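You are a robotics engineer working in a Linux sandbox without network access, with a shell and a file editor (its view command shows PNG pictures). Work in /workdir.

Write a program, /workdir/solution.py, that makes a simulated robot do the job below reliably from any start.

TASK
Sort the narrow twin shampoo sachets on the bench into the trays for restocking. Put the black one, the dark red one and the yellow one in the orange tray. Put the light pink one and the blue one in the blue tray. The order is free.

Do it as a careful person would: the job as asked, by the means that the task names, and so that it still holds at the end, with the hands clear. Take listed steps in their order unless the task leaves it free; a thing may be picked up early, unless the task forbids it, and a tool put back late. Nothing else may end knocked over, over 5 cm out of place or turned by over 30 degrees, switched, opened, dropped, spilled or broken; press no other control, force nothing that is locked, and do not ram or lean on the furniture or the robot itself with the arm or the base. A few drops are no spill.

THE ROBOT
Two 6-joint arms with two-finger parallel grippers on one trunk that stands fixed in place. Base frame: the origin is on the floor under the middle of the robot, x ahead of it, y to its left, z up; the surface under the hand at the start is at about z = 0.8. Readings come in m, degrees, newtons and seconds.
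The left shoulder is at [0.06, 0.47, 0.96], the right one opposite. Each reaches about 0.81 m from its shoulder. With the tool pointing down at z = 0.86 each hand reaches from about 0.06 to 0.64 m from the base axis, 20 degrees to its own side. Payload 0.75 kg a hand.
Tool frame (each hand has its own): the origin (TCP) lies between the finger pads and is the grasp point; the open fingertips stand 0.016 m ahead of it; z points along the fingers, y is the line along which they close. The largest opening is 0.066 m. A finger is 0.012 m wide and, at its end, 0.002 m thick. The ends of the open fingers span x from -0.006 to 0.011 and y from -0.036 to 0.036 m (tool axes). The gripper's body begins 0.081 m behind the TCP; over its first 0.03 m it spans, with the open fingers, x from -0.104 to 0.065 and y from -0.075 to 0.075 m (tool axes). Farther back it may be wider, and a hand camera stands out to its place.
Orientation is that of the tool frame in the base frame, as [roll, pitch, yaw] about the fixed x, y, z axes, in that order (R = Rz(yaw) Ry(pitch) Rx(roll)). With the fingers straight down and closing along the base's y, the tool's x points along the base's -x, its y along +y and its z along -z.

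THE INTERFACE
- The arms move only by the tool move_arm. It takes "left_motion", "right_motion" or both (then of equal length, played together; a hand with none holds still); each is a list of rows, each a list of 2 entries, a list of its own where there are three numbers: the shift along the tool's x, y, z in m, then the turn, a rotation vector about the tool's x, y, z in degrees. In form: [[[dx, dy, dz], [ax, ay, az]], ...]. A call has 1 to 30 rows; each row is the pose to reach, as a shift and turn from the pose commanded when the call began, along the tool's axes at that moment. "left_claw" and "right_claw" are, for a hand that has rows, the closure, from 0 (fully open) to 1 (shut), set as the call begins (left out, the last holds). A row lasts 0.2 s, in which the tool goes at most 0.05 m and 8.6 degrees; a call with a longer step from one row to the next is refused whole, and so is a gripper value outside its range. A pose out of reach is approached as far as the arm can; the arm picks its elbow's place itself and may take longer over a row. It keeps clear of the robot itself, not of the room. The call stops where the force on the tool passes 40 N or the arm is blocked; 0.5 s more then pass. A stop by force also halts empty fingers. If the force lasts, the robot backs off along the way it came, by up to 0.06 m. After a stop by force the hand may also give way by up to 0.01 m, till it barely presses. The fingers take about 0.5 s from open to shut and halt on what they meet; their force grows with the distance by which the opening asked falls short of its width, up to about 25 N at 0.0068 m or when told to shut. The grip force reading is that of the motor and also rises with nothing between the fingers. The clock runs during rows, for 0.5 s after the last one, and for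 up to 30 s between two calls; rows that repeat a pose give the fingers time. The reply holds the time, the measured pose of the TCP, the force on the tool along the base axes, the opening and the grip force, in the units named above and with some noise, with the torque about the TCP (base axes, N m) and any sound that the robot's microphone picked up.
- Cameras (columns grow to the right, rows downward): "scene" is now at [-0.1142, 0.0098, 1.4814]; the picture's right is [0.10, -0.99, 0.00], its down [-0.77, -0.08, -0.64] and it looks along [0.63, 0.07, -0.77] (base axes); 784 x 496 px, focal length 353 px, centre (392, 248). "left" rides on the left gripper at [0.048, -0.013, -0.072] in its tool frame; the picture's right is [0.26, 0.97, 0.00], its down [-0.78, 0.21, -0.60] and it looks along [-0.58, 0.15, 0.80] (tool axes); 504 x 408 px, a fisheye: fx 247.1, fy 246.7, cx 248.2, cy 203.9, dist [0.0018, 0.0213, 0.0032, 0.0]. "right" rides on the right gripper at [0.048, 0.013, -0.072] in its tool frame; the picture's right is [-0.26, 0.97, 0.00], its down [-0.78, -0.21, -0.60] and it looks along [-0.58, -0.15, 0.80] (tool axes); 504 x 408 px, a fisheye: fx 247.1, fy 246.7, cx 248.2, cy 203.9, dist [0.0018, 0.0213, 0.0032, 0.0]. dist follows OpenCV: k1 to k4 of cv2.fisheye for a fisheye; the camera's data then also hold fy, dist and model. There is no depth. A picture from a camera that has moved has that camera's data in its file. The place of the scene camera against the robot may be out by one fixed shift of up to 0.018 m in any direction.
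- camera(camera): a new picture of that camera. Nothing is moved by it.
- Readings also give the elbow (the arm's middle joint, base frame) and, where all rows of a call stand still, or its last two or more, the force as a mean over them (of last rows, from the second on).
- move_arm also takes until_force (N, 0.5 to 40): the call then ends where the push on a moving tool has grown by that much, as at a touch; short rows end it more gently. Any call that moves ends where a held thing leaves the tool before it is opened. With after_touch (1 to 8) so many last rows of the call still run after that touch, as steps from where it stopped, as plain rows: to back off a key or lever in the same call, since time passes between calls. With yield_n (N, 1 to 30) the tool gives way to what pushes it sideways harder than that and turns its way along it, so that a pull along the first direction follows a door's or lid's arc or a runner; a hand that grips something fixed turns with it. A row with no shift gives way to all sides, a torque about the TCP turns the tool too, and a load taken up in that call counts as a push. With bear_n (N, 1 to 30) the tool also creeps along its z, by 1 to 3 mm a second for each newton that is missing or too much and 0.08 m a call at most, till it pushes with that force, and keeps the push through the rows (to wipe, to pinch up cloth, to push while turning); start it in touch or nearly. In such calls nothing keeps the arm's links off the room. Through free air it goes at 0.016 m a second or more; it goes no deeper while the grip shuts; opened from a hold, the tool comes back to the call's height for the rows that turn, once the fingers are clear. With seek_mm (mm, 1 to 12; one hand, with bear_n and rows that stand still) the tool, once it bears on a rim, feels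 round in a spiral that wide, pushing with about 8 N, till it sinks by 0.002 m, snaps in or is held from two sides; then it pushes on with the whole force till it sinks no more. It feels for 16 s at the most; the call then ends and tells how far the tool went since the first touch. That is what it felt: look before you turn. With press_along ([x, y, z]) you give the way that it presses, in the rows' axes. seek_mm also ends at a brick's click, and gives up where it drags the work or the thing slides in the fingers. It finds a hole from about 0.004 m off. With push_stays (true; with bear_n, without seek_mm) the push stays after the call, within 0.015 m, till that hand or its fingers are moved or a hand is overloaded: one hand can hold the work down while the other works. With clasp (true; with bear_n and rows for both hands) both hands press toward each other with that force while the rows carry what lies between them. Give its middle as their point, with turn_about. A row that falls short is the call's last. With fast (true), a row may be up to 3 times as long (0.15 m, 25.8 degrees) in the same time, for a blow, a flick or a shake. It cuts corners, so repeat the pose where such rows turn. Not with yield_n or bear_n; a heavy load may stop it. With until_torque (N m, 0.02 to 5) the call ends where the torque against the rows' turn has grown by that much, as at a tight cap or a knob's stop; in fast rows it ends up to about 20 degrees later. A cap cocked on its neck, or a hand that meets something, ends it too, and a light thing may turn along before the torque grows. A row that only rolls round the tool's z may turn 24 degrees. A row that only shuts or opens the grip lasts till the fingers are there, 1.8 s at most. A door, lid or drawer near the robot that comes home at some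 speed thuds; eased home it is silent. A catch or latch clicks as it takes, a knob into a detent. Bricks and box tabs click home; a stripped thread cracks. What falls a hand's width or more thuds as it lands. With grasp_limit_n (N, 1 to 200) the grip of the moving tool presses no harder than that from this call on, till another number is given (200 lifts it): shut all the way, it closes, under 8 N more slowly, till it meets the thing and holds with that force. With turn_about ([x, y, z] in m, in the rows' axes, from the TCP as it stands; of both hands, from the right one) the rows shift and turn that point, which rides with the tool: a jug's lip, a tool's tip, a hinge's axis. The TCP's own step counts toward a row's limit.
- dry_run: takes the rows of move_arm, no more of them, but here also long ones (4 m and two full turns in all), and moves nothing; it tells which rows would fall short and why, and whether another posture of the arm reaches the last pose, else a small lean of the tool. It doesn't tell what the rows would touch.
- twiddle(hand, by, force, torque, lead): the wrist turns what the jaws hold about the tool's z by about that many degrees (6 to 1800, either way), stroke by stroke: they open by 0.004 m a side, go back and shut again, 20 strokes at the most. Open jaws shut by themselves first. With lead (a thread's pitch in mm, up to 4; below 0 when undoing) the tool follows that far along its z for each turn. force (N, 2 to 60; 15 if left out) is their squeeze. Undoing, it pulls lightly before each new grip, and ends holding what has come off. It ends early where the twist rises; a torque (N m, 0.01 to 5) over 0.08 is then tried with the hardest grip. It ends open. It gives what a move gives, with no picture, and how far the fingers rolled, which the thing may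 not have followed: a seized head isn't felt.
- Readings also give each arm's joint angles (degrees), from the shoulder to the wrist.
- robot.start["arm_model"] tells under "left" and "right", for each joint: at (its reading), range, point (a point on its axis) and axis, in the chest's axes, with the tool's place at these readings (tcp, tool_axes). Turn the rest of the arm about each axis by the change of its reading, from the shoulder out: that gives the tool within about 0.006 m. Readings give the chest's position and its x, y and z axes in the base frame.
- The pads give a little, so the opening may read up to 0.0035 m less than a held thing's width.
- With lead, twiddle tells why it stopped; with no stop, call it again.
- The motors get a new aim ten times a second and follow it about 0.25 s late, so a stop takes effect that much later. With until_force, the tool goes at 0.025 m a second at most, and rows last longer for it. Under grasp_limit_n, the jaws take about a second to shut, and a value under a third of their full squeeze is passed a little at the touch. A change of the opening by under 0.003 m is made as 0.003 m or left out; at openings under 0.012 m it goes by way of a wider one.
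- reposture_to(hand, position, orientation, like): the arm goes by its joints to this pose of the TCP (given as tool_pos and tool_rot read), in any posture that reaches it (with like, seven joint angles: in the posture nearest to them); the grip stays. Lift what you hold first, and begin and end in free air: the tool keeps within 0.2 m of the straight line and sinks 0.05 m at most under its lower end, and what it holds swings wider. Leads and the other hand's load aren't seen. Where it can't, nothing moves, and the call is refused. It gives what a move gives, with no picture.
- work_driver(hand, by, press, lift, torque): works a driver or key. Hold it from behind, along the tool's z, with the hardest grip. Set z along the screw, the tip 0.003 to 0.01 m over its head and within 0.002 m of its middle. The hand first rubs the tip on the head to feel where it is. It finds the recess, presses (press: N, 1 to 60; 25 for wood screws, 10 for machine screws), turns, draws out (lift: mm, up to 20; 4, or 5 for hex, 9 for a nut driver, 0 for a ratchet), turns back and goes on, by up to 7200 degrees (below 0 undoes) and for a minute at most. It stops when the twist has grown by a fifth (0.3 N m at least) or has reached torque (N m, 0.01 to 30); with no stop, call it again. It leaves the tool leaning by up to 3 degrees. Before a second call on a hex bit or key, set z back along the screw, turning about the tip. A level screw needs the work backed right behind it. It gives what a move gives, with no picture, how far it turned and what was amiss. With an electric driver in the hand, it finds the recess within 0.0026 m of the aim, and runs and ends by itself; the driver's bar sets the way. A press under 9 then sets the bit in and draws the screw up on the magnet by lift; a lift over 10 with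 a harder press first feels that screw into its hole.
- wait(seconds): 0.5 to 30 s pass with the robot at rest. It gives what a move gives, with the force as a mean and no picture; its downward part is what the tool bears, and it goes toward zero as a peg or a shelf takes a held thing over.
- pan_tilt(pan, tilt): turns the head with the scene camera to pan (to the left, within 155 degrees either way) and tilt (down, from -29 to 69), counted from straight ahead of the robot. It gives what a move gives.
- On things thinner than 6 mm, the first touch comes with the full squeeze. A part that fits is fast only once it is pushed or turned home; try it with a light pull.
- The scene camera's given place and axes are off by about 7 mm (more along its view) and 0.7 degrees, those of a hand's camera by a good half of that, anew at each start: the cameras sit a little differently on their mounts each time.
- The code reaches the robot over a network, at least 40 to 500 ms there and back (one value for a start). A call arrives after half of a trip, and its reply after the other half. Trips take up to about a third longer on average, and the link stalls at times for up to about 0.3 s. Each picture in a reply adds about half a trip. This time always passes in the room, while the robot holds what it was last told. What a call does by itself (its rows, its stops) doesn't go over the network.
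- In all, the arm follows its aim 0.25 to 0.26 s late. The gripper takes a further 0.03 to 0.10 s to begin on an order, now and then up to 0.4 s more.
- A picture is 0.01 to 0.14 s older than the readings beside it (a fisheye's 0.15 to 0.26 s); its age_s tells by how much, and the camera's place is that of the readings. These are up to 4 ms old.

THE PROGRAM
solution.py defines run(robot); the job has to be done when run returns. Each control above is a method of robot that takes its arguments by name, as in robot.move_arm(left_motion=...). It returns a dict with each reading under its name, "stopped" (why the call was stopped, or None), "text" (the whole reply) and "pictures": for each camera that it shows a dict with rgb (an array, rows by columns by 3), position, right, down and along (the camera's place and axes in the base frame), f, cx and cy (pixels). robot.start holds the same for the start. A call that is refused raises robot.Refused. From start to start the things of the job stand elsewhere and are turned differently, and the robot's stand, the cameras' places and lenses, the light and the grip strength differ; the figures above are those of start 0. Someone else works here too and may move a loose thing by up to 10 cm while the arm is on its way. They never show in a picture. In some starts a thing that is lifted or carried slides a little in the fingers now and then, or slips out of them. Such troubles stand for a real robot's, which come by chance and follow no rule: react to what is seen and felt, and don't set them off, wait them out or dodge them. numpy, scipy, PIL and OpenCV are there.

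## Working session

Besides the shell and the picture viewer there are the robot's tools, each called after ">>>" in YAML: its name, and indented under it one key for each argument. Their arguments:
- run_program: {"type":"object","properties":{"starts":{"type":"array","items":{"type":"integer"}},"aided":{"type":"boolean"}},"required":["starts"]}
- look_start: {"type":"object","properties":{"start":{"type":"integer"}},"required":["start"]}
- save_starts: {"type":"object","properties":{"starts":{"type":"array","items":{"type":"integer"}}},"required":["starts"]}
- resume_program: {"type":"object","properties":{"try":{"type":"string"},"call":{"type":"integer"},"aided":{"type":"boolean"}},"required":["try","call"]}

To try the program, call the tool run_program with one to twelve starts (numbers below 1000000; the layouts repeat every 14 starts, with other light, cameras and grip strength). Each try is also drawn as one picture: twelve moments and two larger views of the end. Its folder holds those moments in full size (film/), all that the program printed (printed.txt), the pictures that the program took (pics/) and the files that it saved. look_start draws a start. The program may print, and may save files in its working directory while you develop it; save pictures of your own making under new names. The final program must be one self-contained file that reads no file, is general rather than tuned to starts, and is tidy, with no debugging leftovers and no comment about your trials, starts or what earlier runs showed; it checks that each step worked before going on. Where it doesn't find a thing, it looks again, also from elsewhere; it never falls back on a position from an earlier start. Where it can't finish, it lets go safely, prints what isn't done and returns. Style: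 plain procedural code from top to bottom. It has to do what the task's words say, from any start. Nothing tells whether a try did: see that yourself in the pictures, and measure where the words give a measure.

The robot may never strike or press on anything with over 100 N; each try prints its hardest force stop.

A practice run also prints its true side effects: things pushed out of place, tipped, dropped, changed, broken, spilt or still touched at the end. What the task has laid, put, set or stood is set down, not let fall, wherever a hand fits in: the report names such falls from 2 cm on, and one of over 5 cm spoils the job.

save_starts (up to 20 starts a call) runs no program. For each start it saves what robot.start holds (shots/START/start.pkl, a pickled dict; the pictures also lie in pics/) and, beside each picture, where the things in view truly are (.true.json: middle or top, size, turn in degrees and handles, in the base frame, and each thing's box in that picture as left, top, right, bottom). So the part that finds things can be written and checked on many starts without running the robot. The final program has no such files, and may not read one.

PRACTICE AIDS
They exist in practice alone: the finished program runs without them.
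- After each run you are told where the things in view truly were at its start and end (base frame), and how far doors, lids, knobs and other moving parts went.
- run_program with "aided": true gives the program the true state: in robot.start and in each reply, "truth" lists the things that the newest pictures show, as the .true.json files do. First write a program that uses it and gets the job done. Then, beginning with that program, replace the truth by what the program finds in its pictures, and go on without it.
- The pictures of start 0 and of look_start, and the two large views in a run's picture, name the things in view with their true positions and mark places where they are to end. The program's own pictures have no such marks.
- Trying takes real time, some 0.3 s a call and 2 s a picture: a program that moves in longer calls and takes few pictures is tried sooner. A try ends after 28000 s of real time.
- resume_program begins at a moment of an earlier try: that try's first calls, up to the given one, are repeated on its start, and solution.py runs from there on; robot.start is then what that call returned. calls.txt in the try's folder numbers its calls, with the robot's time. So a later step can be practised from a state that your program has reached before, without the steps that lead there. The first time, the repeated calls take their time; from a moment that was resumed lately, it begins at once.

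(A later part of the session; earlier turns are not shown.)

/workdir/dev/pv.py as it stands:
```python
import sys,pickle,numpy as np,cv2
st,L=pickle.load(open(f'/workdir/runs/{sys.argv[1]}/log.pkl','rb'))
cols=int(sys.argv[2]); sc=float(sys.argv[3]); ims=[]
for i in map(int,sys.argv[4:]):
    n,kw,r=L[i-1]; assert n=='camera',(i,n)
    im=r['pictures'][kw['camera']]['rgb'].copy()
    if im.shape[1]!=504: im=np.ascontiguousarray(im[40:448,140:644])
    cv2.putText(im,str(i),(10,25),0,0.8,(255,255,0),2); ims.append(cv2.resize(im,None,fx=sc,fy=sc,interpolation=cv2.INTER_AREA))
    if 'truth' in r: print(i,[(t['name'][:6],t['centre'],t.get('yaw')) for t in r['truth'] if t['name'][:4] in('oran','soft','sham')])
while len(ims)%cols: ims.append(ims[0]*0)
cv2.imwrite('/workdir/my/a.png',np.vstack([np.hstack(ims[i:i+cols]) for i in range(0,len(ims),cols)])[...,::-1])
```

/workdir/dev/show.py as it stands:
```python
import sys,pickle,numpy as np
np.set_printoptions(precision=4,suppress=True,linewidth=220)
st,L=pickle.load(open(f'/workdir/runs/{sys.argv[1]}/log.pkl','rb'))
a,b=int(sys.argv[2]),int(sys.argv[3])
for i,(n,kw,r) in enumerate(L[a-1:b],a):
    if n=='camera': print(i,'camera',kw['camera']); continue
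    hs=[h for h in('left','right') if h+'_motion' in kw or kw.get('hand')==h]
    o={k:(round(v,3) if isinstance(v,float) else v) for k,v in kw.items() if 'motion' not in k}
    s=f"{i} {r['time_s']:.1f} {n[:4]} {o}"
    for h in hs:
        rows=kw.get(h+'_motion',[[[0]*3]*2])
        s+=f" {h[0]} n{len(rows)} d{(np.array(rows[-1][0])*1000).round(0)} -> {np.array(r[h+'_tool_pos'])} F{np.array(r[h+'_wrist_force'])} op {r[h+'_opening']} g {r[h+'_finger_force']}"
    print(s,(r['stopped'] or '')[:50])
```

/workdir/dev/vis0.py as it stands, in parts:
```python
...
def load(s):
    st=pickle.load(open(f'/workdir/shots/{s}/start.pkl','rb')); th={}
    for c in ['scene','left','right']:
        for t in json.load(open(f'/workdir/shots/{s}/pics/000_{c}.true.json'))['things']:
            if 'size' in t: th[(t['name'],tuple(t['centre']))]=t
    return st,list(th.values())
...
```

View /workdir/my/a.png

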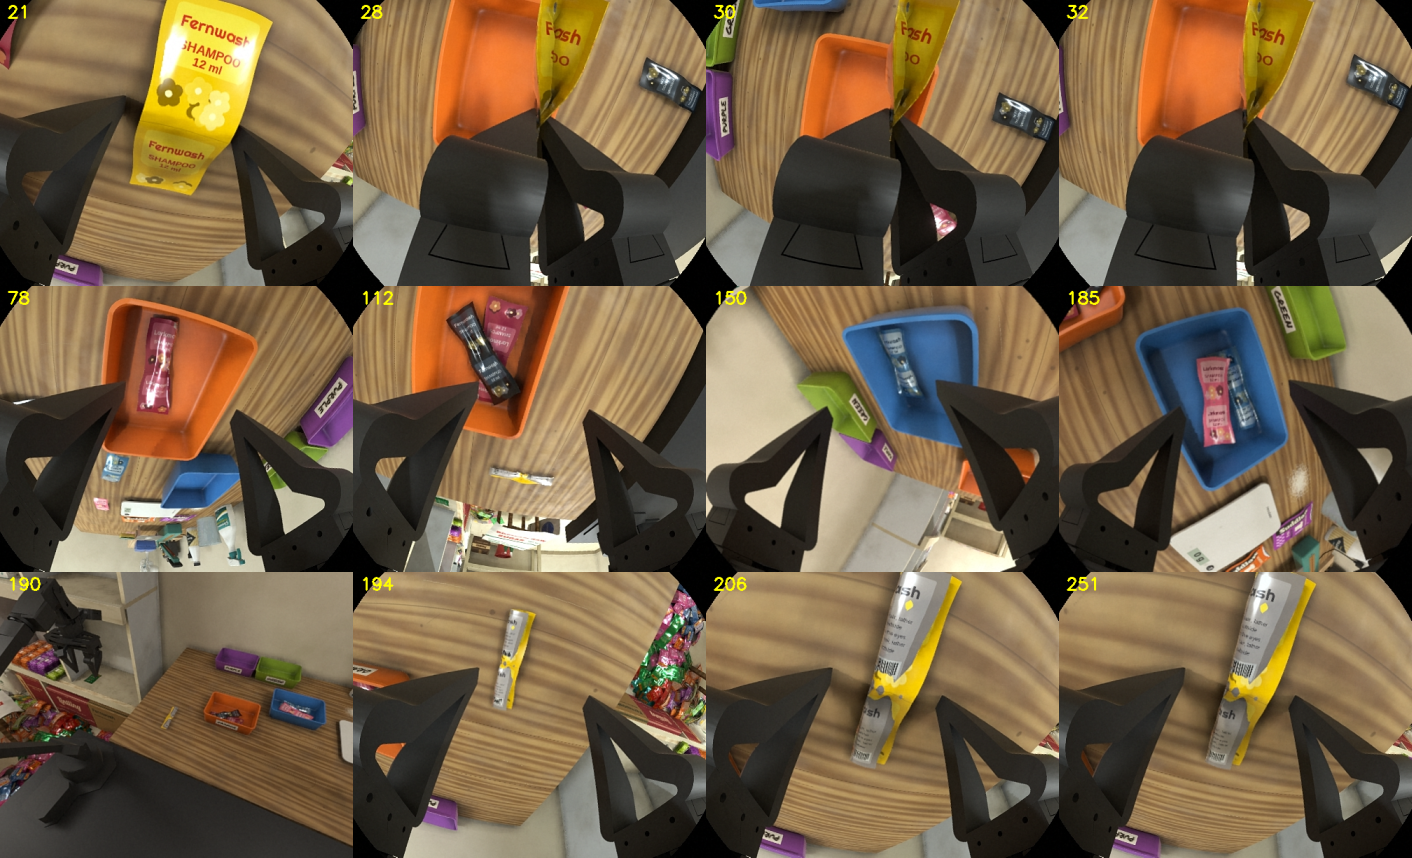

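```bash
cd /workdir/dev; cat > cams.py <<'EOF'
import sys,pickle
st,L=pickle.load(open(f'/workdir/runs/{sys.argv[1]}/log.pkl','rb')); last=st
out=[]
for i,(n,kw,r) in enumerate(L,1):
    if n!='camera': last=r; continue
    h=kw['camera']
    out.append(f"{i}s" if h=='scene' else f"{i}{h[0]}{'H' if last[h+'_opening']<0.02 else ''}({last[h+'_tool_pos'][2]:.2f})")
print(' '.join(out))
EOF
python3 cams.py 010_start13; python3 cams.py 010_start22; python3 cams.py 010_start18;  python3 show.py 010_start13 170 190
```

```text
1l(1.10) 2r(1.05) 6s 8r(0.93) 10r(0.86) 13r(0.85) 16r(0.85) 21r(0.82) 28rH(0.96) 31rH(0.95) 34rH(0.92) 44r(0.96) 47s 50r(0.94) 52r(0.94) 55r(0.86) 57r(0.85) 63r(0.82) 70rH(0.97) 73rH(0.92) 83r(0.96) 86s 88l(0.93) 91l(0.85) 92l(0.85) 97l(0.82) 104lH(0.95) 106lH(0.92) 116l(0.95) 119s 121l(0.94) 123l(0.86) 125l(0.85) 132l(0.82) 138lH(0.96) 141lH(0.92) 151l(0.95) 154s 156l(0.94) 159l(0.86) 161l(0.85) 168l(0.82) 175lH(0.99) 177lH(0.92) 187l(0.98)
1l(1.07) 2r(1.05) 6s 8r(0.94) 11r(0.94) 14r(0.86) 16r(0.84) 21r(0.82) 27rH(0.96) 30rH(0.92) 41r(0.95) 44s 46r(0.94) 49r(0.86) 51r(0.85) 57r(0.82) 64rH(0.95) 66rH(0.92) 77r(0.95) 80s 82l(0.94) 84l(0.94) 86l(0.86) 89l(0.85) 95l(0.82) 102lH(0.95) 104lH(0.92) 115l(0.95) 118s 120l(0.93) 122l(0.86) 124l(0.84) 129l(0.81) 136lH(0.96) 145s 148l(0.94) 150l(0.86) 152l(0.85) 157l(0.82) 164lH(0.95) 166lH(0.92) 169lH(0.95) 172lH(0.95) 174lH(0.92) 177lH(0.95) 179lH(0.96) 182lH(0.92) 194s 196l(0.94) 198l(0.86) 200l(0.84) 205l(0.82) 212lH(0.98) 214lH(0.92) 223l(0.97) 226s 228l(0.94) 230l(0.86) 232l(0.84) 237l(0.82) 244lH(0.96) 246lH(0.92) 256l(0.96)
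1l(1.05) 2r(1.05) 6s 8r(0.94) 11r(0.85) 12r(0.85) 19r(0.82) 26rH(0.96) 28rH(0.91) 39r(0.96) 42s 45r(0.94) 47r(0.86) 49r(0.85) 54r(0.82) 61rH(0.96) 63rH(0.92) 74r(0.96) 77s 79l(0.94) 82l(0.93) 85l(0.86) 87l(0.85) 93l(0.86) 95l(0.84) 100l(0.82) 115s 117s 119s 121l(1.08) 124r(1.08)
170 283.9 move {'left_claw': 1.0, 'grasp_limit_n': 15} l n1 d[0 0 0] -> [0.2663 0.2314 0.8167] F[ 3.6 -5.9  3.4] op 0.0021 g 16.3 
171 285.9 move {} l n6 d[   1.   -3. -133.] -> [0.2624 0.2352 0.9383] F[ -0.8   1.2 -10.7] op 0.0018 g 15.3 
172 287.1 move {} l n2 d[ -3.   4. -12.] -> [0.2661 0.2315 0.95  ] F[ -0.5  -0.7 -11. ] op 0.0018 g 15.6 
173 290.7 move {} l n14 d[ 57. 372. -48.] -> [0.6411 0.2685 1.0018] F[-30.9   8.8  -9.7] op 0.0018 g 15.8 
174 291.9 move {} l n2 d[-4. -5. 12.] -> [0.6433 0.2704 0.9927] F[ 2.6 -1.5  5.8] op 0.0018 g 15.3 
175 camera left
176 294.3 move {} l n5 d[-15.  34.  85.] -> [0.6683 0.2215 0.916 ] F[-15.5   7.    0.5] op 0.0018 g 16.1 
177 camera left
178 296.1 move {} l n2 d[-2.  3.  0.] -> [0.6693 0.2181 0.9128] F[12.9 -5.2  5. ] op 0.0018 g 15.5 
179 297.7 move {} l n4 d[-15. -12.  22.] -> [0.6615 0.2195 0.8863] F[-20.2   7.9  -1.2] op 0.0021 g 15.8 
180 299.7 move {} l n6 d[-4. -6. 32.] -> [0.6672 0.2182 0.8537] F[-21.6  10.4   2. ] op 0.0021 g 15.4 
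181 301.3 move {'left_claw': 0.182, 'grasp_limit_n': 15} l n1 d[0 0 0] -> [0.668  0.2184 0.8538] F[-33.1  13.8  -1.4] op 0.0537 g 0.1 
182 302.7 move {} l n3 d[0 0 0] -> [0.6681 0.2183 0.8539] F[-29.3  11.9  -1.2] op 0.0537 g 0.0 
183 304.3 move {} l n4 d[ 19.  17. -61.] -> [0.6674 0.2185 0.8958] F[ 25.  -11.5  -1.1] op 0.0537 g 0.1 
184 305.4 move {} l n2 d[ 10.   7. -21.] -> [0.6675 0.2195 0.914 ] F[-5.3  0.5 -9. ] op 0.0537 g 0.0 
185 307.1 move {} l n4 d[ 12. -24. -73.] -> [0.6403 0.2597 0.9747] F[-3.5  0.7 -9.1] op 0.0537 g 0.0 
186 308.2 move {'left_claw': 0.0, 'grasp_limit_n': 15} l n1 d[0 0 0] -> [0.6408 0.2599 0.9767] F[ 8.8 -3.4 -4.8] op 0.0657 g 0.0 
187 camera left
188 314.7 move {} l n25 d[-274. -254. -324.] -> [0.214  0.4732 1.134 ] F[ 8.5 -0.8  6.6] op 0.0657 g 0.1 
```

View /workdir/runs/010_start13/film.png

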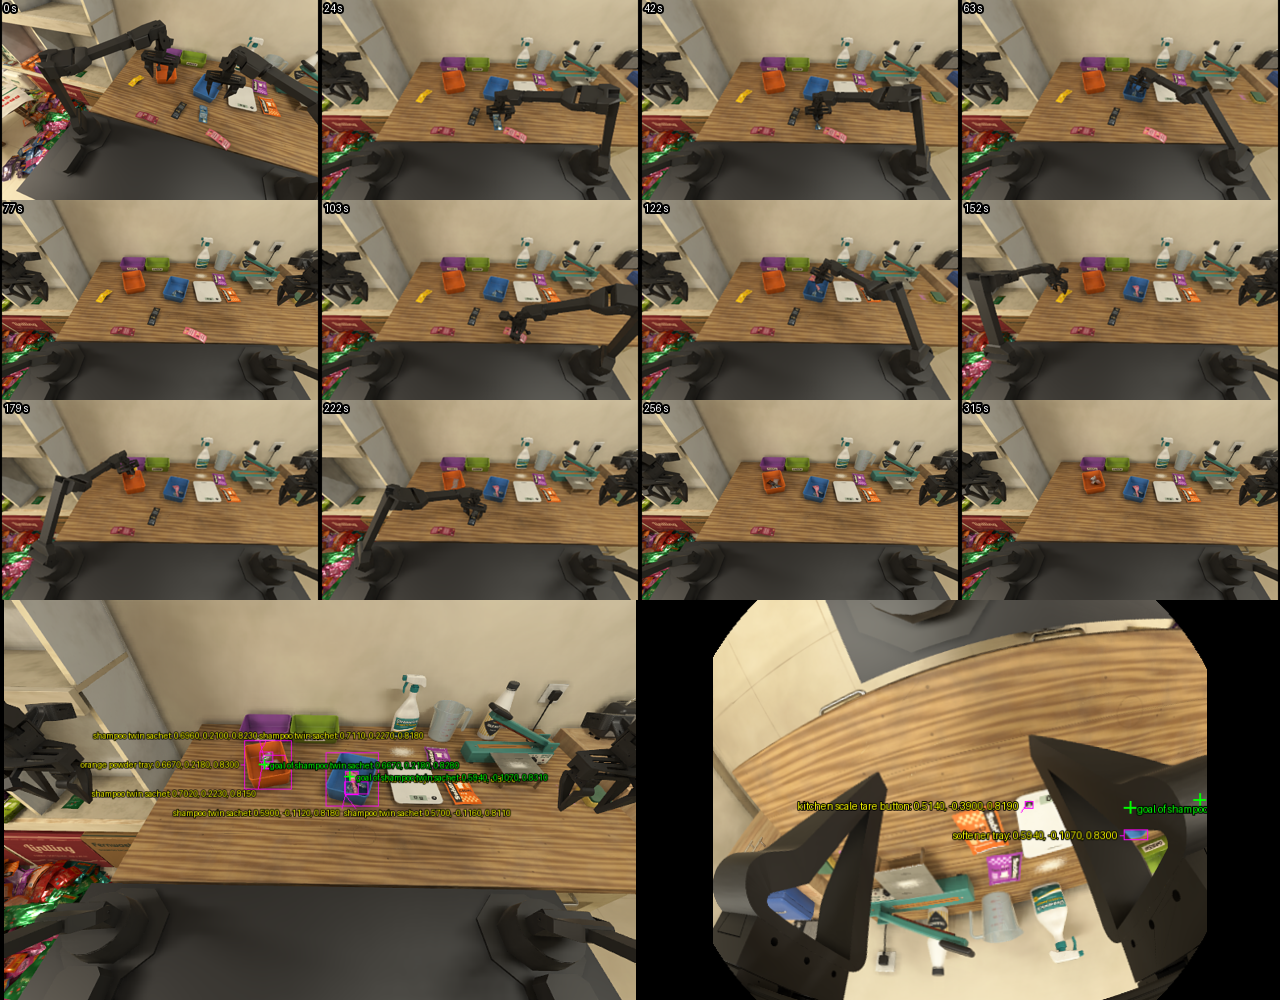

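```bash
cd /workdir/dev; python3 pv.py 010_start13 4 0.7 34 44 73 83 104 106 116 141 151 175 177 187 | cut -c1-400 | tail -5;  python3 - <<'EOF'
import pickle
st,L=pickle.load(open('../runs/010_start13/log.pkl','rb'))
for i in range(176,189):
    r=L[i-1][2]
    print(i,r.get('time_s'),[(t['centre'],t.get('size')) for t in r.get('truth',[]) if t['name'].startswith('sham') and t['centre'][1]>0.1])
EOF
```

```text
141 [('shampo', [0.57, -0.116, 0.811], None), ('soften', [0.594, -0.107, 0.83], 162.0), ('shampo', [0.261, 0.225, 0.809], -6.0), ('orange', [0.667, 0.218, 0.83], -163.0), ('shampo', [0.59, -0.112, 0.818], None), ('shampo', [0.655, 0.215, 0.901], None), ('shampo', [0.673, 0.21, 0.808], None)]
151 [('shampo', [0.57, -0.116, 0.811], None), ('soften', [0.594, -0.107, 0.83], 162.0), ('shampo', [0.261, 0.225, 0.809], -6.0), ('orange', [0.667, 0.218, 0.83], -163.0), ('shampo', [0.59, -0.112, 0.818], None), ('shampo', [0.659, 0.216, 0.812], None), ('shampo', [0.673, 0.212, 0.808], None)]
175 [('shampo', [0.57, -0.116, 0.811], None), ('soften', [0.594, -0.107, 0.83], 162.0), ('shampo', [0.64, 0.278, 0.976], None), ('orange', [0.667, 0.218, 0.83], -163.0), ('shampo', [0.59, -0.112, 0.818], None), ('shampo', [0.659, 0.216, 0.812], None), ('shampo', [0.673, 0.212, 0.808], None)]
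177 [('shampo', [0.57, -0.116, 0.811], None), ('soften', [0.594, -0.107, 0.83], 162.0), ('shampo', [0.667, 0.228, 0.897], None), ('orange', [0.667, 0.218, 0.83], -163.0), ('shampo', [0.59, -0.112, 0.818], None), ('shampo', [0.659, 0.216, 0.812], None), ('shampo', [0.673, 0.212, 0.808], None)]
187 [('shampo', [0.57, -0.116, 0.811], None), ('soften', [0.594, -0.107, 0.83], 162.0), ('shampo', [0.658, 0.237, 0.816], None), ('orange', [0.667, 0.218, 0.83], -163.0), ('shampo', [0.59, -0.112, 0.818], None), ('shampo', [0.648, 0.215, 0.814], None), ('shampo', [0.655, 0.23, 0.813], None)]
176 294.3 [([0.668, 0.232, 0.897], None), ([0.659, 0.216, 0.812], None), ([0.673, 0.212, 0.808], None)]
177 None [([0.667, 0.228, 0.897], None), ([0.659, 0.216, 0.812], None), ([0.673, 0.212, 0.808], None)]
178 296.1 [([0.672, 0.228, 0.893], None), ([0.659, 0.216, 0.812], None), ([0.673, 0.212, 0.808], None)]
179 297.7 [([0.66, 0.231, 0.867], None), ([0.659, 0.216, 0.812], None), ([0.673, 0.212, 0.808], None)]
180 299.7 [([0.664, 0.23, 0.837], None), ([0.66, 0.216, 0.811], None), ([0.673, 0.212, 0.808], None)]
181 301.3 [([0.677, 0.228, 0.821], None), ([0.66, 0.216, 0.813], None), ([0.672, 0.216, 0.811], None)]
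182 302.7 [([0.668, 0.23, 0.82], None), ([0.655, 0.213, 0.814], None), ([0.665, 0.219, 0.813], None)]
183 304.3 [([0.668, 0.234, 0.821], None), ([0.656, 0.216, 0.812], None), ([0.668, 0.224, 0.815], None)]
184 305.4 [([0.663, 0.24, 0.816], None), ([0.652, 0.221, 0.813], None), ([0.661, 0.231, 0.813], None)]
185 307.1 [([0.661, 0.233, 0.817], None), ([0.649, 0.214, 0.813], None), ([0.658, 0.228, 0.812], None)]
186 308.2 [([0.661, 0.236, 0.816], None), ([0.65, 0.215, 0.813], None), ([0.658, 0.229, 0.813], None)]
187 None [([0.658, 0.237, 0.816], None), ([0.648, 0.215, 0.814], None), ([0.655, 0.23, 0.813], None)]
188 314.7 [([0.711, 0.225, 0.818], None), ([0.696, 0.208, 0.822], None), ([0.702, 0.222, 0.816], None)]
```

View /workdir/my/a.png

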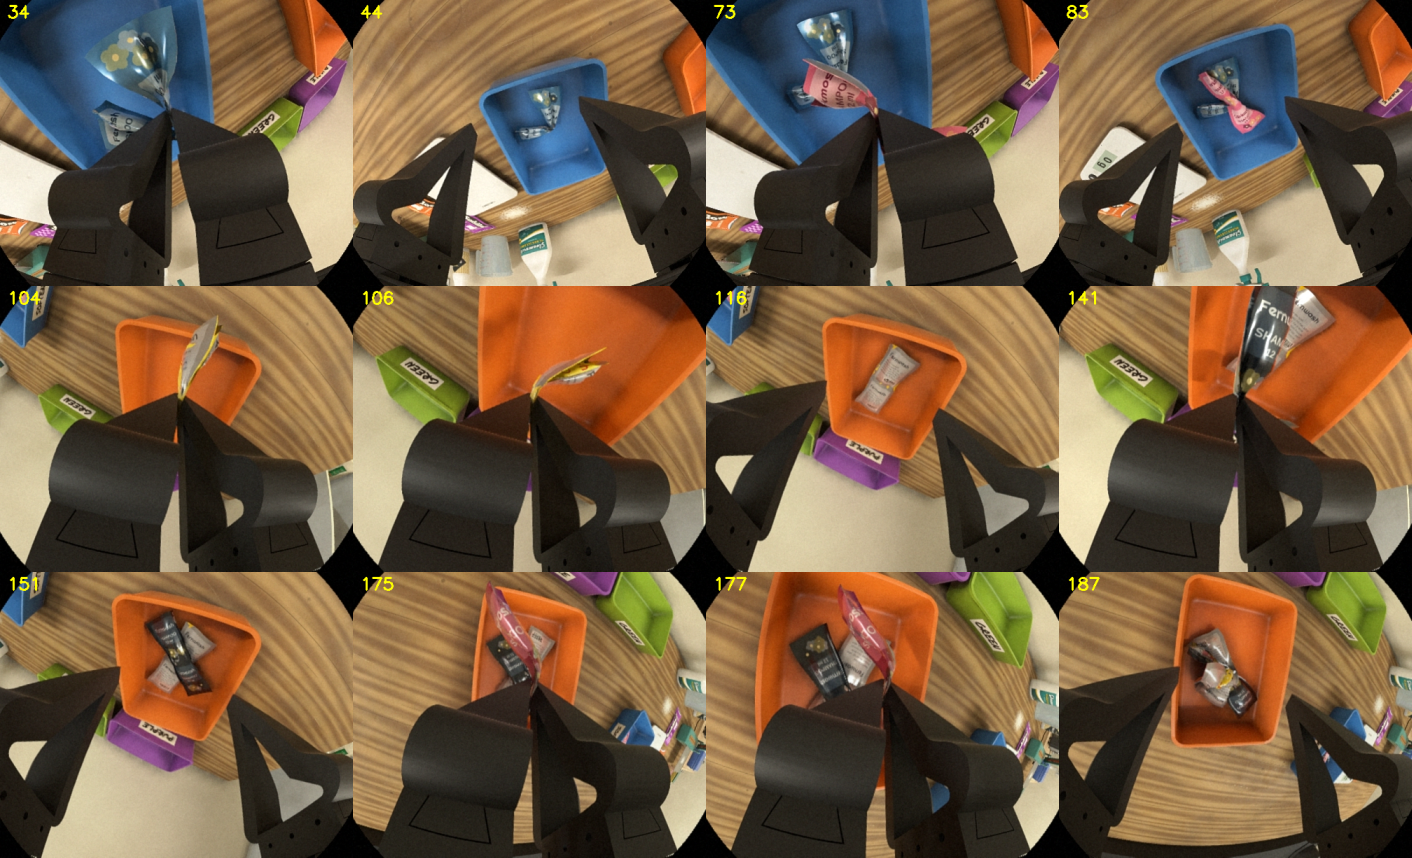

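```bash
cd /workdir/dev; for f in e1 e2 e3 e4; do echo "=== $f"; cat $f.py | head -70; done; for r in 002_start0 003_start0 004_start3 005_start0; do echo == $r; head -c 1800 ../runs/$r/printed.txt; done
```

```text
=== e1
def run(robot):
    st=S(); st.r=robot.start; st.log=[robot.start]
    print(robot.start['truth'])
    go(robot,st,'left',[0.25,0.45,1.15],down(180))
    print(st.r['text']); print(st.r.keys())
    go(robot,st,'right',[0.25,-0.45,1.15],down(180))
    r=cam(robot,st,'scene'); print(r['text']); print(r.keys())
    r=robot.dry_run(right_motion=[[[-0.5,0,0],[0,0,0]]]); print(r)
    c=np.array([0.281,-0.04]); yaw=185
    for z in [1.0,0.93,0.88,0.85]:
        go(robot,st,'right',[*c,z],down(yaw))
        go(robot,st,'right',[*c,z],down(yaw))
        cam(robot,st,'right')
    cam(robot,st,'scene')
    go(robot,st,'right',[*c,0.79],down(yaw),until_force=5)
    print(st.r['text'])
    cam(robot,st,'right')
    st.r=robot.move_arm(right_motion=[[[0,0,-0.002],[0,0,0]]]*2); print(st.r['text'])
    st.r=robot.move_arm(right_motion=[[[0,0,0],[0,0,0]]]*5,right_claw=1,grasp_limit_n=6); print(st.r['text'])
    cam(robot,st,'right')
    go(robot,st,'right',[*c,0.92],down(yaw))
    cam(robot,st,'right'); cam(robot,st,'scene')
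    go(robot,st,'right',[*c,0.92],down(120,0))
    go(robot,st,'left',[0.28,0.17,0.97],down(90,40))
    cam(robot,st,'left')
    go(robot,st,'right',[*c,0.83],down(120,0))
    go(robot,st,'right',[*c,0.80],down(120,0),until_force=5)
    st.r=robot.move_arm(right_motion=[[[0,0,0],[0,0,0]]]*3,right_claw=0); print(st.r['text'])
    cam(robot,st,'right')
    go(robot,st,'right',[*c,0.95],down(120,0))
    pickle.dump(st.log,open('log.pkl','wb'))
=== e2
def run(robot):
    st=S(); st.r=robot.start; st.log=[robot.start]; T=time.time()
    go(robot,st,'left',[0.22,0.47,1.13],frame(180))
    go(robot,st,'right',[0.22,-0.47,1.13],frame(180))
    cam(robot,st,'scene','clear')
    tests=[('right',(0.263,-0.227),170,0,0.030),('right',(0.281,-0.04),185,0,0.015),('left',(0.346,0.211),183,0,0.0),('left',(0.325,0.374),197,-22,0.006),('left',(0.546,0.472),247,0,0.040)]
    last=None
    for hand,c,yaw,pitch,op in tests:
        if last and last!=hand: go(robot,st,last,[0.22,SH[last][1],1.13],frame(180))
        last=hand
        c=np.array(c); R=frame(yaw,pitch*np.array([np.cos(np.radians(yaw)),np.sin(np.radians(yaw))]))
        print('=====',hand,c,op,time.time()-T)
        for rep in range(2):
            if rep==0:
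                settle(robot,st,hand,[*c,0.95],R); cam(robot,st,hand,'high')
            settle(robot,st,hand,[*c,0.86],R); cam(robot,st,hand,'low')
            go(robot,st,hand,[*c,0.80],R,until_force=4)
            cam(robot,st,hand,'touch',c)
            claw(robot,st,hand,op)
            go(robot,st,hand,[*c,0.92],R)
            go(robot,st,hand,[c[0]+0.04,c[1]+0.1,0.92],frame(yaw-30)); go(robot,st,hand,[*c,0.92],R)
            r=cam(robot,st,hand,'held',c)
            go(robot,st,hand,[*c,0.83],R)
            go(robot,st,hand,[*c,0.80],R,until_force=4)
            claw(robot,st,hand,0.066)
            go(robot,st,hand,[*c,0.93],R)
            r=cam(robot,st,hand,'released',c)
            ts=[t for t in r['truth'] if t['name'].startswith('shampoo') and np.hypot(*(np.array(t['centre'][:2])-c))<0.07]
            if ts: c=np.array(ts[0]['centre'][:2])
    pickle.dump(st.log,open('log.pkl','wb'))
=== e3
def run(robot):
    st=S(); st.r=robot.start; st.log=[robot.start]
    go(robot,st,'left',[0.22,0.47,1.13],frame(180))
    st.r=robot.pan_tilt(pan=0,tilt=45); print(st.r['head pan, tilt'],list(st.r.get('pictures',{})))
    C=robot.start['pictures']['scene']['position']; p=np.array([0.17,0.05,1.22])
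    d=np.array([p[0]-C[0],0,p[2]-C[2]]); d/=np.linalg.norm(d); z=np.array([0,1.,0])
    for k,x in enumerate([-d,np.cross(z,d)]):
        R=np.column_stack([x,np.cross(z,x),z])
        st.r=robot.reposture_to(hand='right',position=list(p),orientation=list(Rot.from_matrix(R).as_euler('xyz',degrees=True)))
        print(st.r['right_tool_pos'],st.r['right_tool_rot'],st.r['right_joint angles'],st.r['time_s'])
        cam(robot,st,'scene',f'v{k}')
    pickle.dump(st.log,open('log.pkl','wb'))
=== e4

def run(robot):
    state = {"robot": robot, "reading": robot.start, "wood": {}, "mount": {hand: [] for hand in HANDS},
             "tilt": {hand: np.zeros(2) for hand in HANDS}, "bias": {hand: np.zeros(3) for hand in HANDS}}
    for hand in HANDS:
        park(state, hand)
    for pan in (0, 20, -20):
        state["reading"] = robot.pan_tilt(pan=pan, tilt=48)
        robot.camera(camera="scene")
== 002_start0
[{'name': 'shampoo twin sachet', 'centre': [0.281, -0.04, 0.808], 'size': [0.048, 0.13, 0.017], 'yaw': 95.0, 'tilt': 0, 'foot_top_z': [0.8, 0.817]}, {'name': 'softener tray', 'centre': [0.579, -0.046, 0.83], 'size': [0.205, 0.145, 0.06], 'yaw': 3.0, 'tilt': 0, 'foot_top_z': [0.8, 0.86]}, {'name': 'shampoo twin sachet', 'centre': [0.325, 0.374, 0.809], 'size': [0.048, 0.14, 0.018], 'yaw': 107.0, 'tilt': 0, 'foot_top_z': [0.8, 0.818]}, {'name': 'orange powder tray', 'centre': [0.605, 0.175, 0.83], 'size': [0.205, 0.145, 0.06], 'yaw': 97.0, 'tilt': 0, 'foot_top_z': [0.8, 0.86]}, {'name': 'shampoo twin sachet', 'centre': [0.263, -0.227, 0.808], 'size': [0.048, 0.13, 0.017], 'yaw': 80.0, 'tilt': 0, 'foot_top_z': [0.8, 0.817]}, {'name': 'shampoo twin sachet', 'centre': [0.346, 0.211, 0.809], 'size': [0.043, 0.14, 0.018], 'yaw': 93.0, 'tilt': 0, 'foot_top_z': [0.8, 0.818]}, {'name':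 'shampoo twin sachet', 'centre': [0.546, 0.472, 0.808], 'size': [0.048, 0.13, 0.017], 'yaw': -23.0, 'tilt': 0, 'foot_top_z': [0.8, 0.817]}]
go left [0.25 0.45 1.15] err [ 2.7 -2.   0.4] rot [-0.3  0.  -0.2] F [9.6, -2.1, 9.1] open 0.0659 0.0 stop None t 1.6 []
time_s: 1.6
left_tool_pos: [0.2527, 0.448, 1.1504]
left_tool_rot: [-179.7, 0.0, 179.8]
left_wrist_force: [9.6, -2.1, 9.1]
left_ft_torque: [0.06, -0.36, 0.07]
left_opening: 0.0659
left_finger_force: 0.0
left_joint angles: [6.2, -28.2, 0.0, 99.3, 0.3, 109.0, 6.1]
left_elbow: [-0.029, 0.4798, 1.252]
right_tool_pos: [0.2899, -0.0125, 1.0441]
right_tool_rot: [-179.2, -0.2, -179.9]
right_wrist_force: [-7.7, -15.8, -9.7]
right_ft_torque: [0.44, -0.07, 0.06]
right_opening: 0.0659
right_finger_force: 0.1
right_joint angles: [63.4, 36.1, 0.0, 39.1, -0.2, 105.7, 63.2]
right_elbow: [0.1609, -0.269, 1.1669]
left joints allow a turn about the tool's z of: == 003_start0
go left [0.22 0.47 1.13] err [ 2.4 -1.   0.4] rot [-0.3  0.2 -0.1] F [8.7, -1.0, 8.6] open 0.0659 0.0 stop  t 1.8
go right [ 0.22 -0.47  1.13] err [ 1.6 -0.7 -3.7] rot [1.1 0.5 0.1] F [5.8, 0.1, -0.6] open 0.0659 0.1 stop  t 5.2
===== right [ 0.263 -0.227] 0.03 7.0105345249176025
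settled right 2 [ 1.1  1.1 -1.1]
settled right 2 [-0.1  0.3 -1.1]
go right [ 0.263 -0.227  0.8  ] err [-0.5 -0.4 18.2] rot [ 0.1  0.1 -0. ] F [-1.3, -1.2, -1.1] open 0.0659 0.1 stop stopped in row 2 (ri t 13.5
   pic touch [{'centre': [0.263, -0.227, 0.808]}]
claw 0.03 0.0301 1.2 [0.2625, -0.2274, 0.8184] 15.2
go right [ 0.263 -0.227  0.92 ] err [-1.5 -2.5 -9.4] rot [-1.1  0.9 -0.1] F [-1.0, -1.0, -9.4] open 0.03 0.1 stop  t 16.4
go right [ 0.303 -0.127  0.92 ] err [ 0.1 -1.1 12. ] rot [ 1.1 -1.   0.2] F [-9.1, -12.9, -3.9] open 0.03 0.0 stop  t 18.0
go right [ 0.263 -0.227  0.92 ] err [ 0.6  4.8 -4.4] rot [-0.6  0.6 -0.3] F [8.3, 11.1, 0.6] open 0.03 0.1 stop  t 19.6
   pic held [{'centre': [0.26, -0.233, 0.804], 'corners': [[0.33, -0.22, 0.801], [0.199, -0.198, 0.801], [0.191, -0.246, 0.8], [0.322, -0.267, 0.801]], 'top_z': 0.808}]
go right [ 0.263 -0.227  0.83 ] err [ 1.9  2.  10.4] rot [ 1.1 -0.7 -0.1] F [2.3, 3.6, 5.5] open 0.03 0.1 stop  t 20.9
go right [ 0.263 -0.227  0.8  ] err [ 3.1  2.3 20. ] rot [ 1.  -1.   0.3] F [-0.9, -0.6, -3.1] open 0.0295 0.1 stop stopped in row 2 (ri t 22.8
claw 0.066 0.0652 0.1 [0.266, -0.2237, 0.8209] 24.4
go right [ 0.263 -0.227  0.93 ] err [-0.8 -3.8 -9.8] rot [-1.6  1.  -0.1] F [-1.2, -1.4, -9.7] open 0.0657 0.1 stop  t 25.8
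   pic released [{'centre': [0.256, -0.253, 0.803], 'corners': [[0.325, -0.234, 0.801], [0.192, -0.222, 0.8], [0.187, -0.271, 0.8], [0.32, -0.282, 0.802]], 'top_z': 0.808}]
settled right 2 [-0.5 -0.3 -1.4]
go right [ 0.256 -0.253  0.8== 004_start3
go left [0.22 0.47 1.13] err [ 3.1 -0.7 -1.8] rot [-0.5  0.2 -0.1] F [10.3, -0.8, 7.2] open 0.066 0.0 stop  t 2.4
[-0.1, 45.0] []
[0.1742, 0.0588, 1.2005] [93.0, -43.0, 177.9] [70.9, -1.2, 0.0, 101.4, 111.8, 20.6, 19.1] 7.2
[0.1732, 0.058, 1.1993] [93.5, 46.3, -177.5] [71.0, -1.4, 0.0, 101.7, 111.4, 20.4, -69.9] 10.3
== 005_start0
survey {'orange tray': [0.618, 0.167, 100.215], 'yellow': [0.549, 0.463, 66.82], 'dark red': [0.321, 0.367, 17.874], 'black': [0.168, -0.581, 89.671], 'blue': [0.28, -0.05, 5.125], 'light pink': [0.263, -0.239, 169.489]}
dark red (np.float64(9.660382619463778), 'left', None) 7.7
  dark red: at the touch z 0.8263, off 0.0019 -0.0017, tilt [-1.8  4.3]
  grip 0.0008 0.1
  tray [ 0.5987  0.1801 96.3788]
  release 4.1 [0.5978 0.188  0.827 ] [0.0013 0.0011 0.0042] (np.float64(-83.62117588686306), array([ 5.14426292, -2.69865807]))
  tray after [ 0.59663913  0.18674761 97.11523973]
survey {'orange tray': [0.618, 0.167, 100.187], 'yellow': [0.549, 0.464, 67.195], 'dark red': [0.324, 0.367, 17.732], 'black': [0.166, -0.581, 90.031], 'blue': [0.28, -0.05, 5.156], 'light pink': [0.263, -0.239, 169.559]}
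dark red (np.float64(8.119936849193389), 'left', None) 56.4
  dark red: at the touch z 0.8274, off 0.0006 -0.0018, tilt [1.  6.8]
  grip 0.0 0.0
  dark red: at the touch z 0.8425, off 0.0015 0.0006, tilt [1.  6.8]
  dark red: at the touch z 0.8275, off 0.0008 -0.0004, tilt [1.  6.8]
  grip 0.0008 0.1
  tray [ 0.6112  0.1789 94.3659]
  release 5.8 [0.6186 0.1875 0.8348] [-0.0061  0.0033  0.031 ] (np.float64(-85.63411739015483), array([10.08937495, -5.10568995]))
  tray after [ 0.60451871  0.18905726 98.08049375]
survey {'orange tray': [0.618, 0.167, 100.146], 'yellow': [0.549, 0.464, 67.459], 'dark red': [0.324, 0.367, 17.538], 'black': [0.167, -0.582, 89.896], 'blue': [0.28, -0.05, 5.092], 'light pink': [0.263, -0.239, 169.652]}
dark red (np.float64(8.628881659324458), 'left', None) 129.4
  dark red: at the touch z 0.8323, off -0.0011 -0.0013, tilt [1.6 7. ]
  dark red: at the touch z 0.8406, off 0.0014 0.0009, tilt [1.6 7. ]
  dark red: at the touch z 0.8405, off 0.0017 0.0000, ti
```

```bash
cd /workdir/dev; grep -E "=====|claw|pic (held|rele)" ../runs/003_start0/printed.txt | cut -c1-220; python3 - <<'EOF'
import pickle
st,L=pickle.load(open('../runs/010_start13/log.pkl','rb'))
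for i in (1,186): print(L[i-1][2]['truth'][:3])
EOF
```

```text
===== right [ 0.263 -0.227] 0.03 7.0105345249176025
claw 0.03 0.0301 1.2 [0.2625, -0.2274, 0.8184] 15.2
   pic held [{'centre': [0.26, -0.233, 0.804], 'corners': [[0.33, -0.22, 0.801], [0.199, -0.198, 0.801], [0.191, -0.246, 0.8], [0.322, -0.267, 0.801]], 'top_z': 0.808}]
claw 0.066 0.0652 0.1 [0.266, -0.2237, 0.8209] 24.4
   pic released [{'centre': [0.256, -0.253, 0.803], 'corners': [[0.325, -0.234, 0.801], [0.192, -0.222, 0.8], [0.187, -0.271, 0.8], [0.32, -0.282, 0.802]], 'top_z': 0.808}]
claw 0.03 0.0298 0.1 [0.2562, -0.2534, 0.818] 32.3
   pic held [{'centre': [0.254, -0.253, 0.804], 'corners': [[0.323, -0.237, 0.801], [0.191, -0.219, 0.8], [0.185, -0.268, 0.8], [0.316, -0.285, 0.802]], 'top_z': 0.808}]
claw 0.066 0.0652 0.1 [0.2587, -0.2478, 0.8206] 41.4
   pic released [{'centre': [0.25, -0.271, 0.803], 'corners': [[0.315, -0.295, 0.802], [0.317, -0.247, 0.801], [0.184, -0.244, 0.799], [0.183, -0.293, 0.8]], 'top_z': 0.808}]
===== right [ 0.281 -0.04 ] 0.015 71.33774399757385
claw 0.015 0.0153 0.5 [0.2797, -0.0389, 0.8199] 52.6
   pic held [{'centre': [0.279, -0.029, 0.887], 'corners': [[0.346, -0.034, 0.873], [0.337, 0.005, 0.878], [0.214, -0.028, 0.889], [0.215, -0.05, 0.889]], 'top_z': 0.904}]
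claw 0.066 0.0657 0.1 [0.2812, -0.0384, 0.8217] 63.0
   pic released [{'centre': [0.285, -0.066, 0.804], 'corners': [[0.354, -0.08, 0.802], [0.348, -0.032, 0.801], [0.216, -0.051, 0.801], [0.222, -0.099, 0.802]], 'top_z': 0.809}]
claw 0.015 0.0151 0.0 [0.2869, -0.0645, 0.8551] 70.0
   pic held [{'centre': [0.285, -0.066, 0.804], 'corners': [[0.354, -0.08, 0.802], [0.348, -0.032, 0.801], [0.216, -0.051, 0.801], [0.222, -0.099, 0.802]], 'top_z': 0.809}]
claw 0.066 0.0658 0.1 [0.286, -0.0631, 0.8218] 79.7
   pic released [{'centre': [0.284, -0.095, 0.804], 'corners': [[0.354, -0.089, 0.802], [0.335, -0.045, 0.801], [0.213, -0.099, 0.801], [0.233, -0.143, 0.801]], 'top_z': 0.809}]
===== left [0.346 0.211] 0.0 146.43365025520325
claw 0.0 0.0 20.1 [0.3459, 0.2127, 0.8544] 95.2
   pic held [{'centre': [0.346, 0.211, 0.809]}]
claw 0.066 0.0659 0.0 [0.3487, 0.2085, 0.8203] 104.2
   pic released [{'centre': [0.345, 0.187, 0.803], 'corners': [[0.417, 0.206, 0.802], [0.274, 0.21, 0.801], [0.273, 0.167, 0.802], [0.416, 0.163, 0.802]], 'top_z': 0.808}]
claw 0.0 0.0021 4.9 [0.3443, 0.1853, 0.8195] 116.6
   pic held [{'centre': [0.346, 0.19, 0.914], 'corners': [[0.419, 0.196, 0.92], [0.399, 0.232, 0.923], [0.279, 0.184, 0.899], [0.289, 0.165, 0.883]], 'top_z': 0.931}]
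claw 0.066 0.0659 0.1 [0.3469, 0.1884, 0.8211] 125.8
   pic released [{'centre': [0.349, 0.167, 0.804], 'corners': [[0.422, 0.154, 0.803], [0.417, 0.197, 0.801], [0.275, 0.179, 0.804], [0.281, 0.136, 0.804]], 'top_z': 0.809}]
===== left [0.325 0.374] 0.006 239.4698326587677
claw 0.006 0.0067 1.8 [0.3259, 0.3753, 0.8172] 137.9
   pic held [{'centre': [0.339, 0.367, 0.905], 'corners': [[0.41, 0.363, 0.909], [0.399, 0.41, 0.901], [0.267, 0.361, 0.893], [0.285, 0.321, 0.904]], 'top_z': 0.915}]
claw 0.066 0.0658 0.0 [0.3274, 0.371, 0.8186] 147.6
   pic released [{'centre': [0.324, 0.378, 0.804], 'corners': [[0.398, 0.364, 0.802], [0.392, 0.411, 0.801], [0.25, 0.394, 0.801], [0.256, 0.347, 0.801]], 'top_z': 0.81}]
claw 0.006 0.0059 1.0 [0.325, 0.3789, 0.8181] 155.6
   pic held [{'centre': [0.336, 0.371, 0.904], 'corners': [[0.406, 0.37, 0.9], [0.395, 0.412, 0.902], [0.266, 0.356, 0.893], [0.279, 0.331, 0.893]], 'top_z': 0.916}]
claw 0.066 0.0659 0.0 [0.3271, 0.3752, 0.8186] 165.5
   pic released [{'centre': [0.324, 0.375, 0.804], 'corners': [[0.398, 0.362, 0.802], [0.391, 0.409, 0.801], [0.25, 0.389, 0.801], [0.257, 0.342, 0.801]], 'top_z': 0.81}]
===== left [0.546 0.472] 0.04 337.95228338241577
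claw 0.04 0.04 0.5 [0.5468, 0.4735, 0.8166] 176.8
   pic held [{'centre': [0.512, 0.475, 0.804], 'corners': [[0.552, 0.532, 0.804], [0.506, 0.545, 0.802], [0.471, 0.417, 0.801], [0.517, 0.404, 0.802]], 'top_z': 0.81}]
claw 0.066 0.0657 0.1 [0.5454, 0.4709, 0.818] 186.5
   pic released [{'centre': [0.494, 0.482, 0.803], 'corners': [[0.541, 0.533, 0.804], [0.497, 0.552, 0.802], [0.445, 0.43, 0.802], [0.49, 0.411, 0.802]], 'top_z': 0.809}]
claw 0.04 0.0398 0.0 [0.4931, 0.4837, 0.8583] 194.7
   pic held [{'centre': [0.494, 0.482, 0.803], 'corners': [[0.541, 0.533, 0.804], [0.497, 0.552, 0.802], [0.445, 0.43, 0.802], [0.49, 0.411, 0.802]], 'top_z': 0.809}]
claw 0.066 0.0657 0.0 [0.4925, 0.481, 0.8188] 203.8
   pic released [{'centre': [0.476, 0.487, 0.803], 'corners': [[0.525, 0.537, 0.803], [0.482, 0.557, 0.802], [0.426, 0.437, 0.802], [0.469, 0.416, 0.802]], 'top_z': 0.809}]
[{'name': 'shampoo twin sachet', 'centre': [0.39, -0.101, 0.808], 'size': [0.048, 0.13, 0.017], 'yaw': -87.0, 'tilt': 0, 'foot_top_z': [0.8, 0.817]}, {'name': 'softener tray', 'centre': [0.594, -0.107, 0.83], 'size': [0.205, 0.145, 0.06], 'yaw': 162.0, 'tilt': 0, 'foot_top_z': [0.8, 0.86]}, {'name': 'shampoo twin sachet', 'centre': [0.261, 0.225, 0.809], 'size': [0.048, 0.14, 0.018], 'yaw': -6.0, 'tilt': 0, 'foot_top_z': [0.8, 0.818]}]
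[{'name': 'shampoo twin sachet', 'centre': [0.57, -0.116, 0.811], 'corners': [[0.599, -0.109, 0.81], [0.536, -0.07, 0.81], [0.524, -0.117, 0.806], [0.584, -0.167, 0.805]], 'top_z': 0.819}, {'name': 'softener tray', 'centre': [0.594, -0.107, 0.83], 'size': [0.205, 0.145, 0.06], 'yaw': 162.0, 'tilt': 0, 'foot_top_z': [0.8, 0.86]}, {'name': 'shampoo twin sachet', 'centre': [0.661, 0.236, 0.816], 'corners': [[0.686, 0.274, 0.812], [0.672, 0.279, 0.816], [0.638, 0.22, 0.821], [0.665, 0.199, 0.819]], 'top_z': 0.846}]
```

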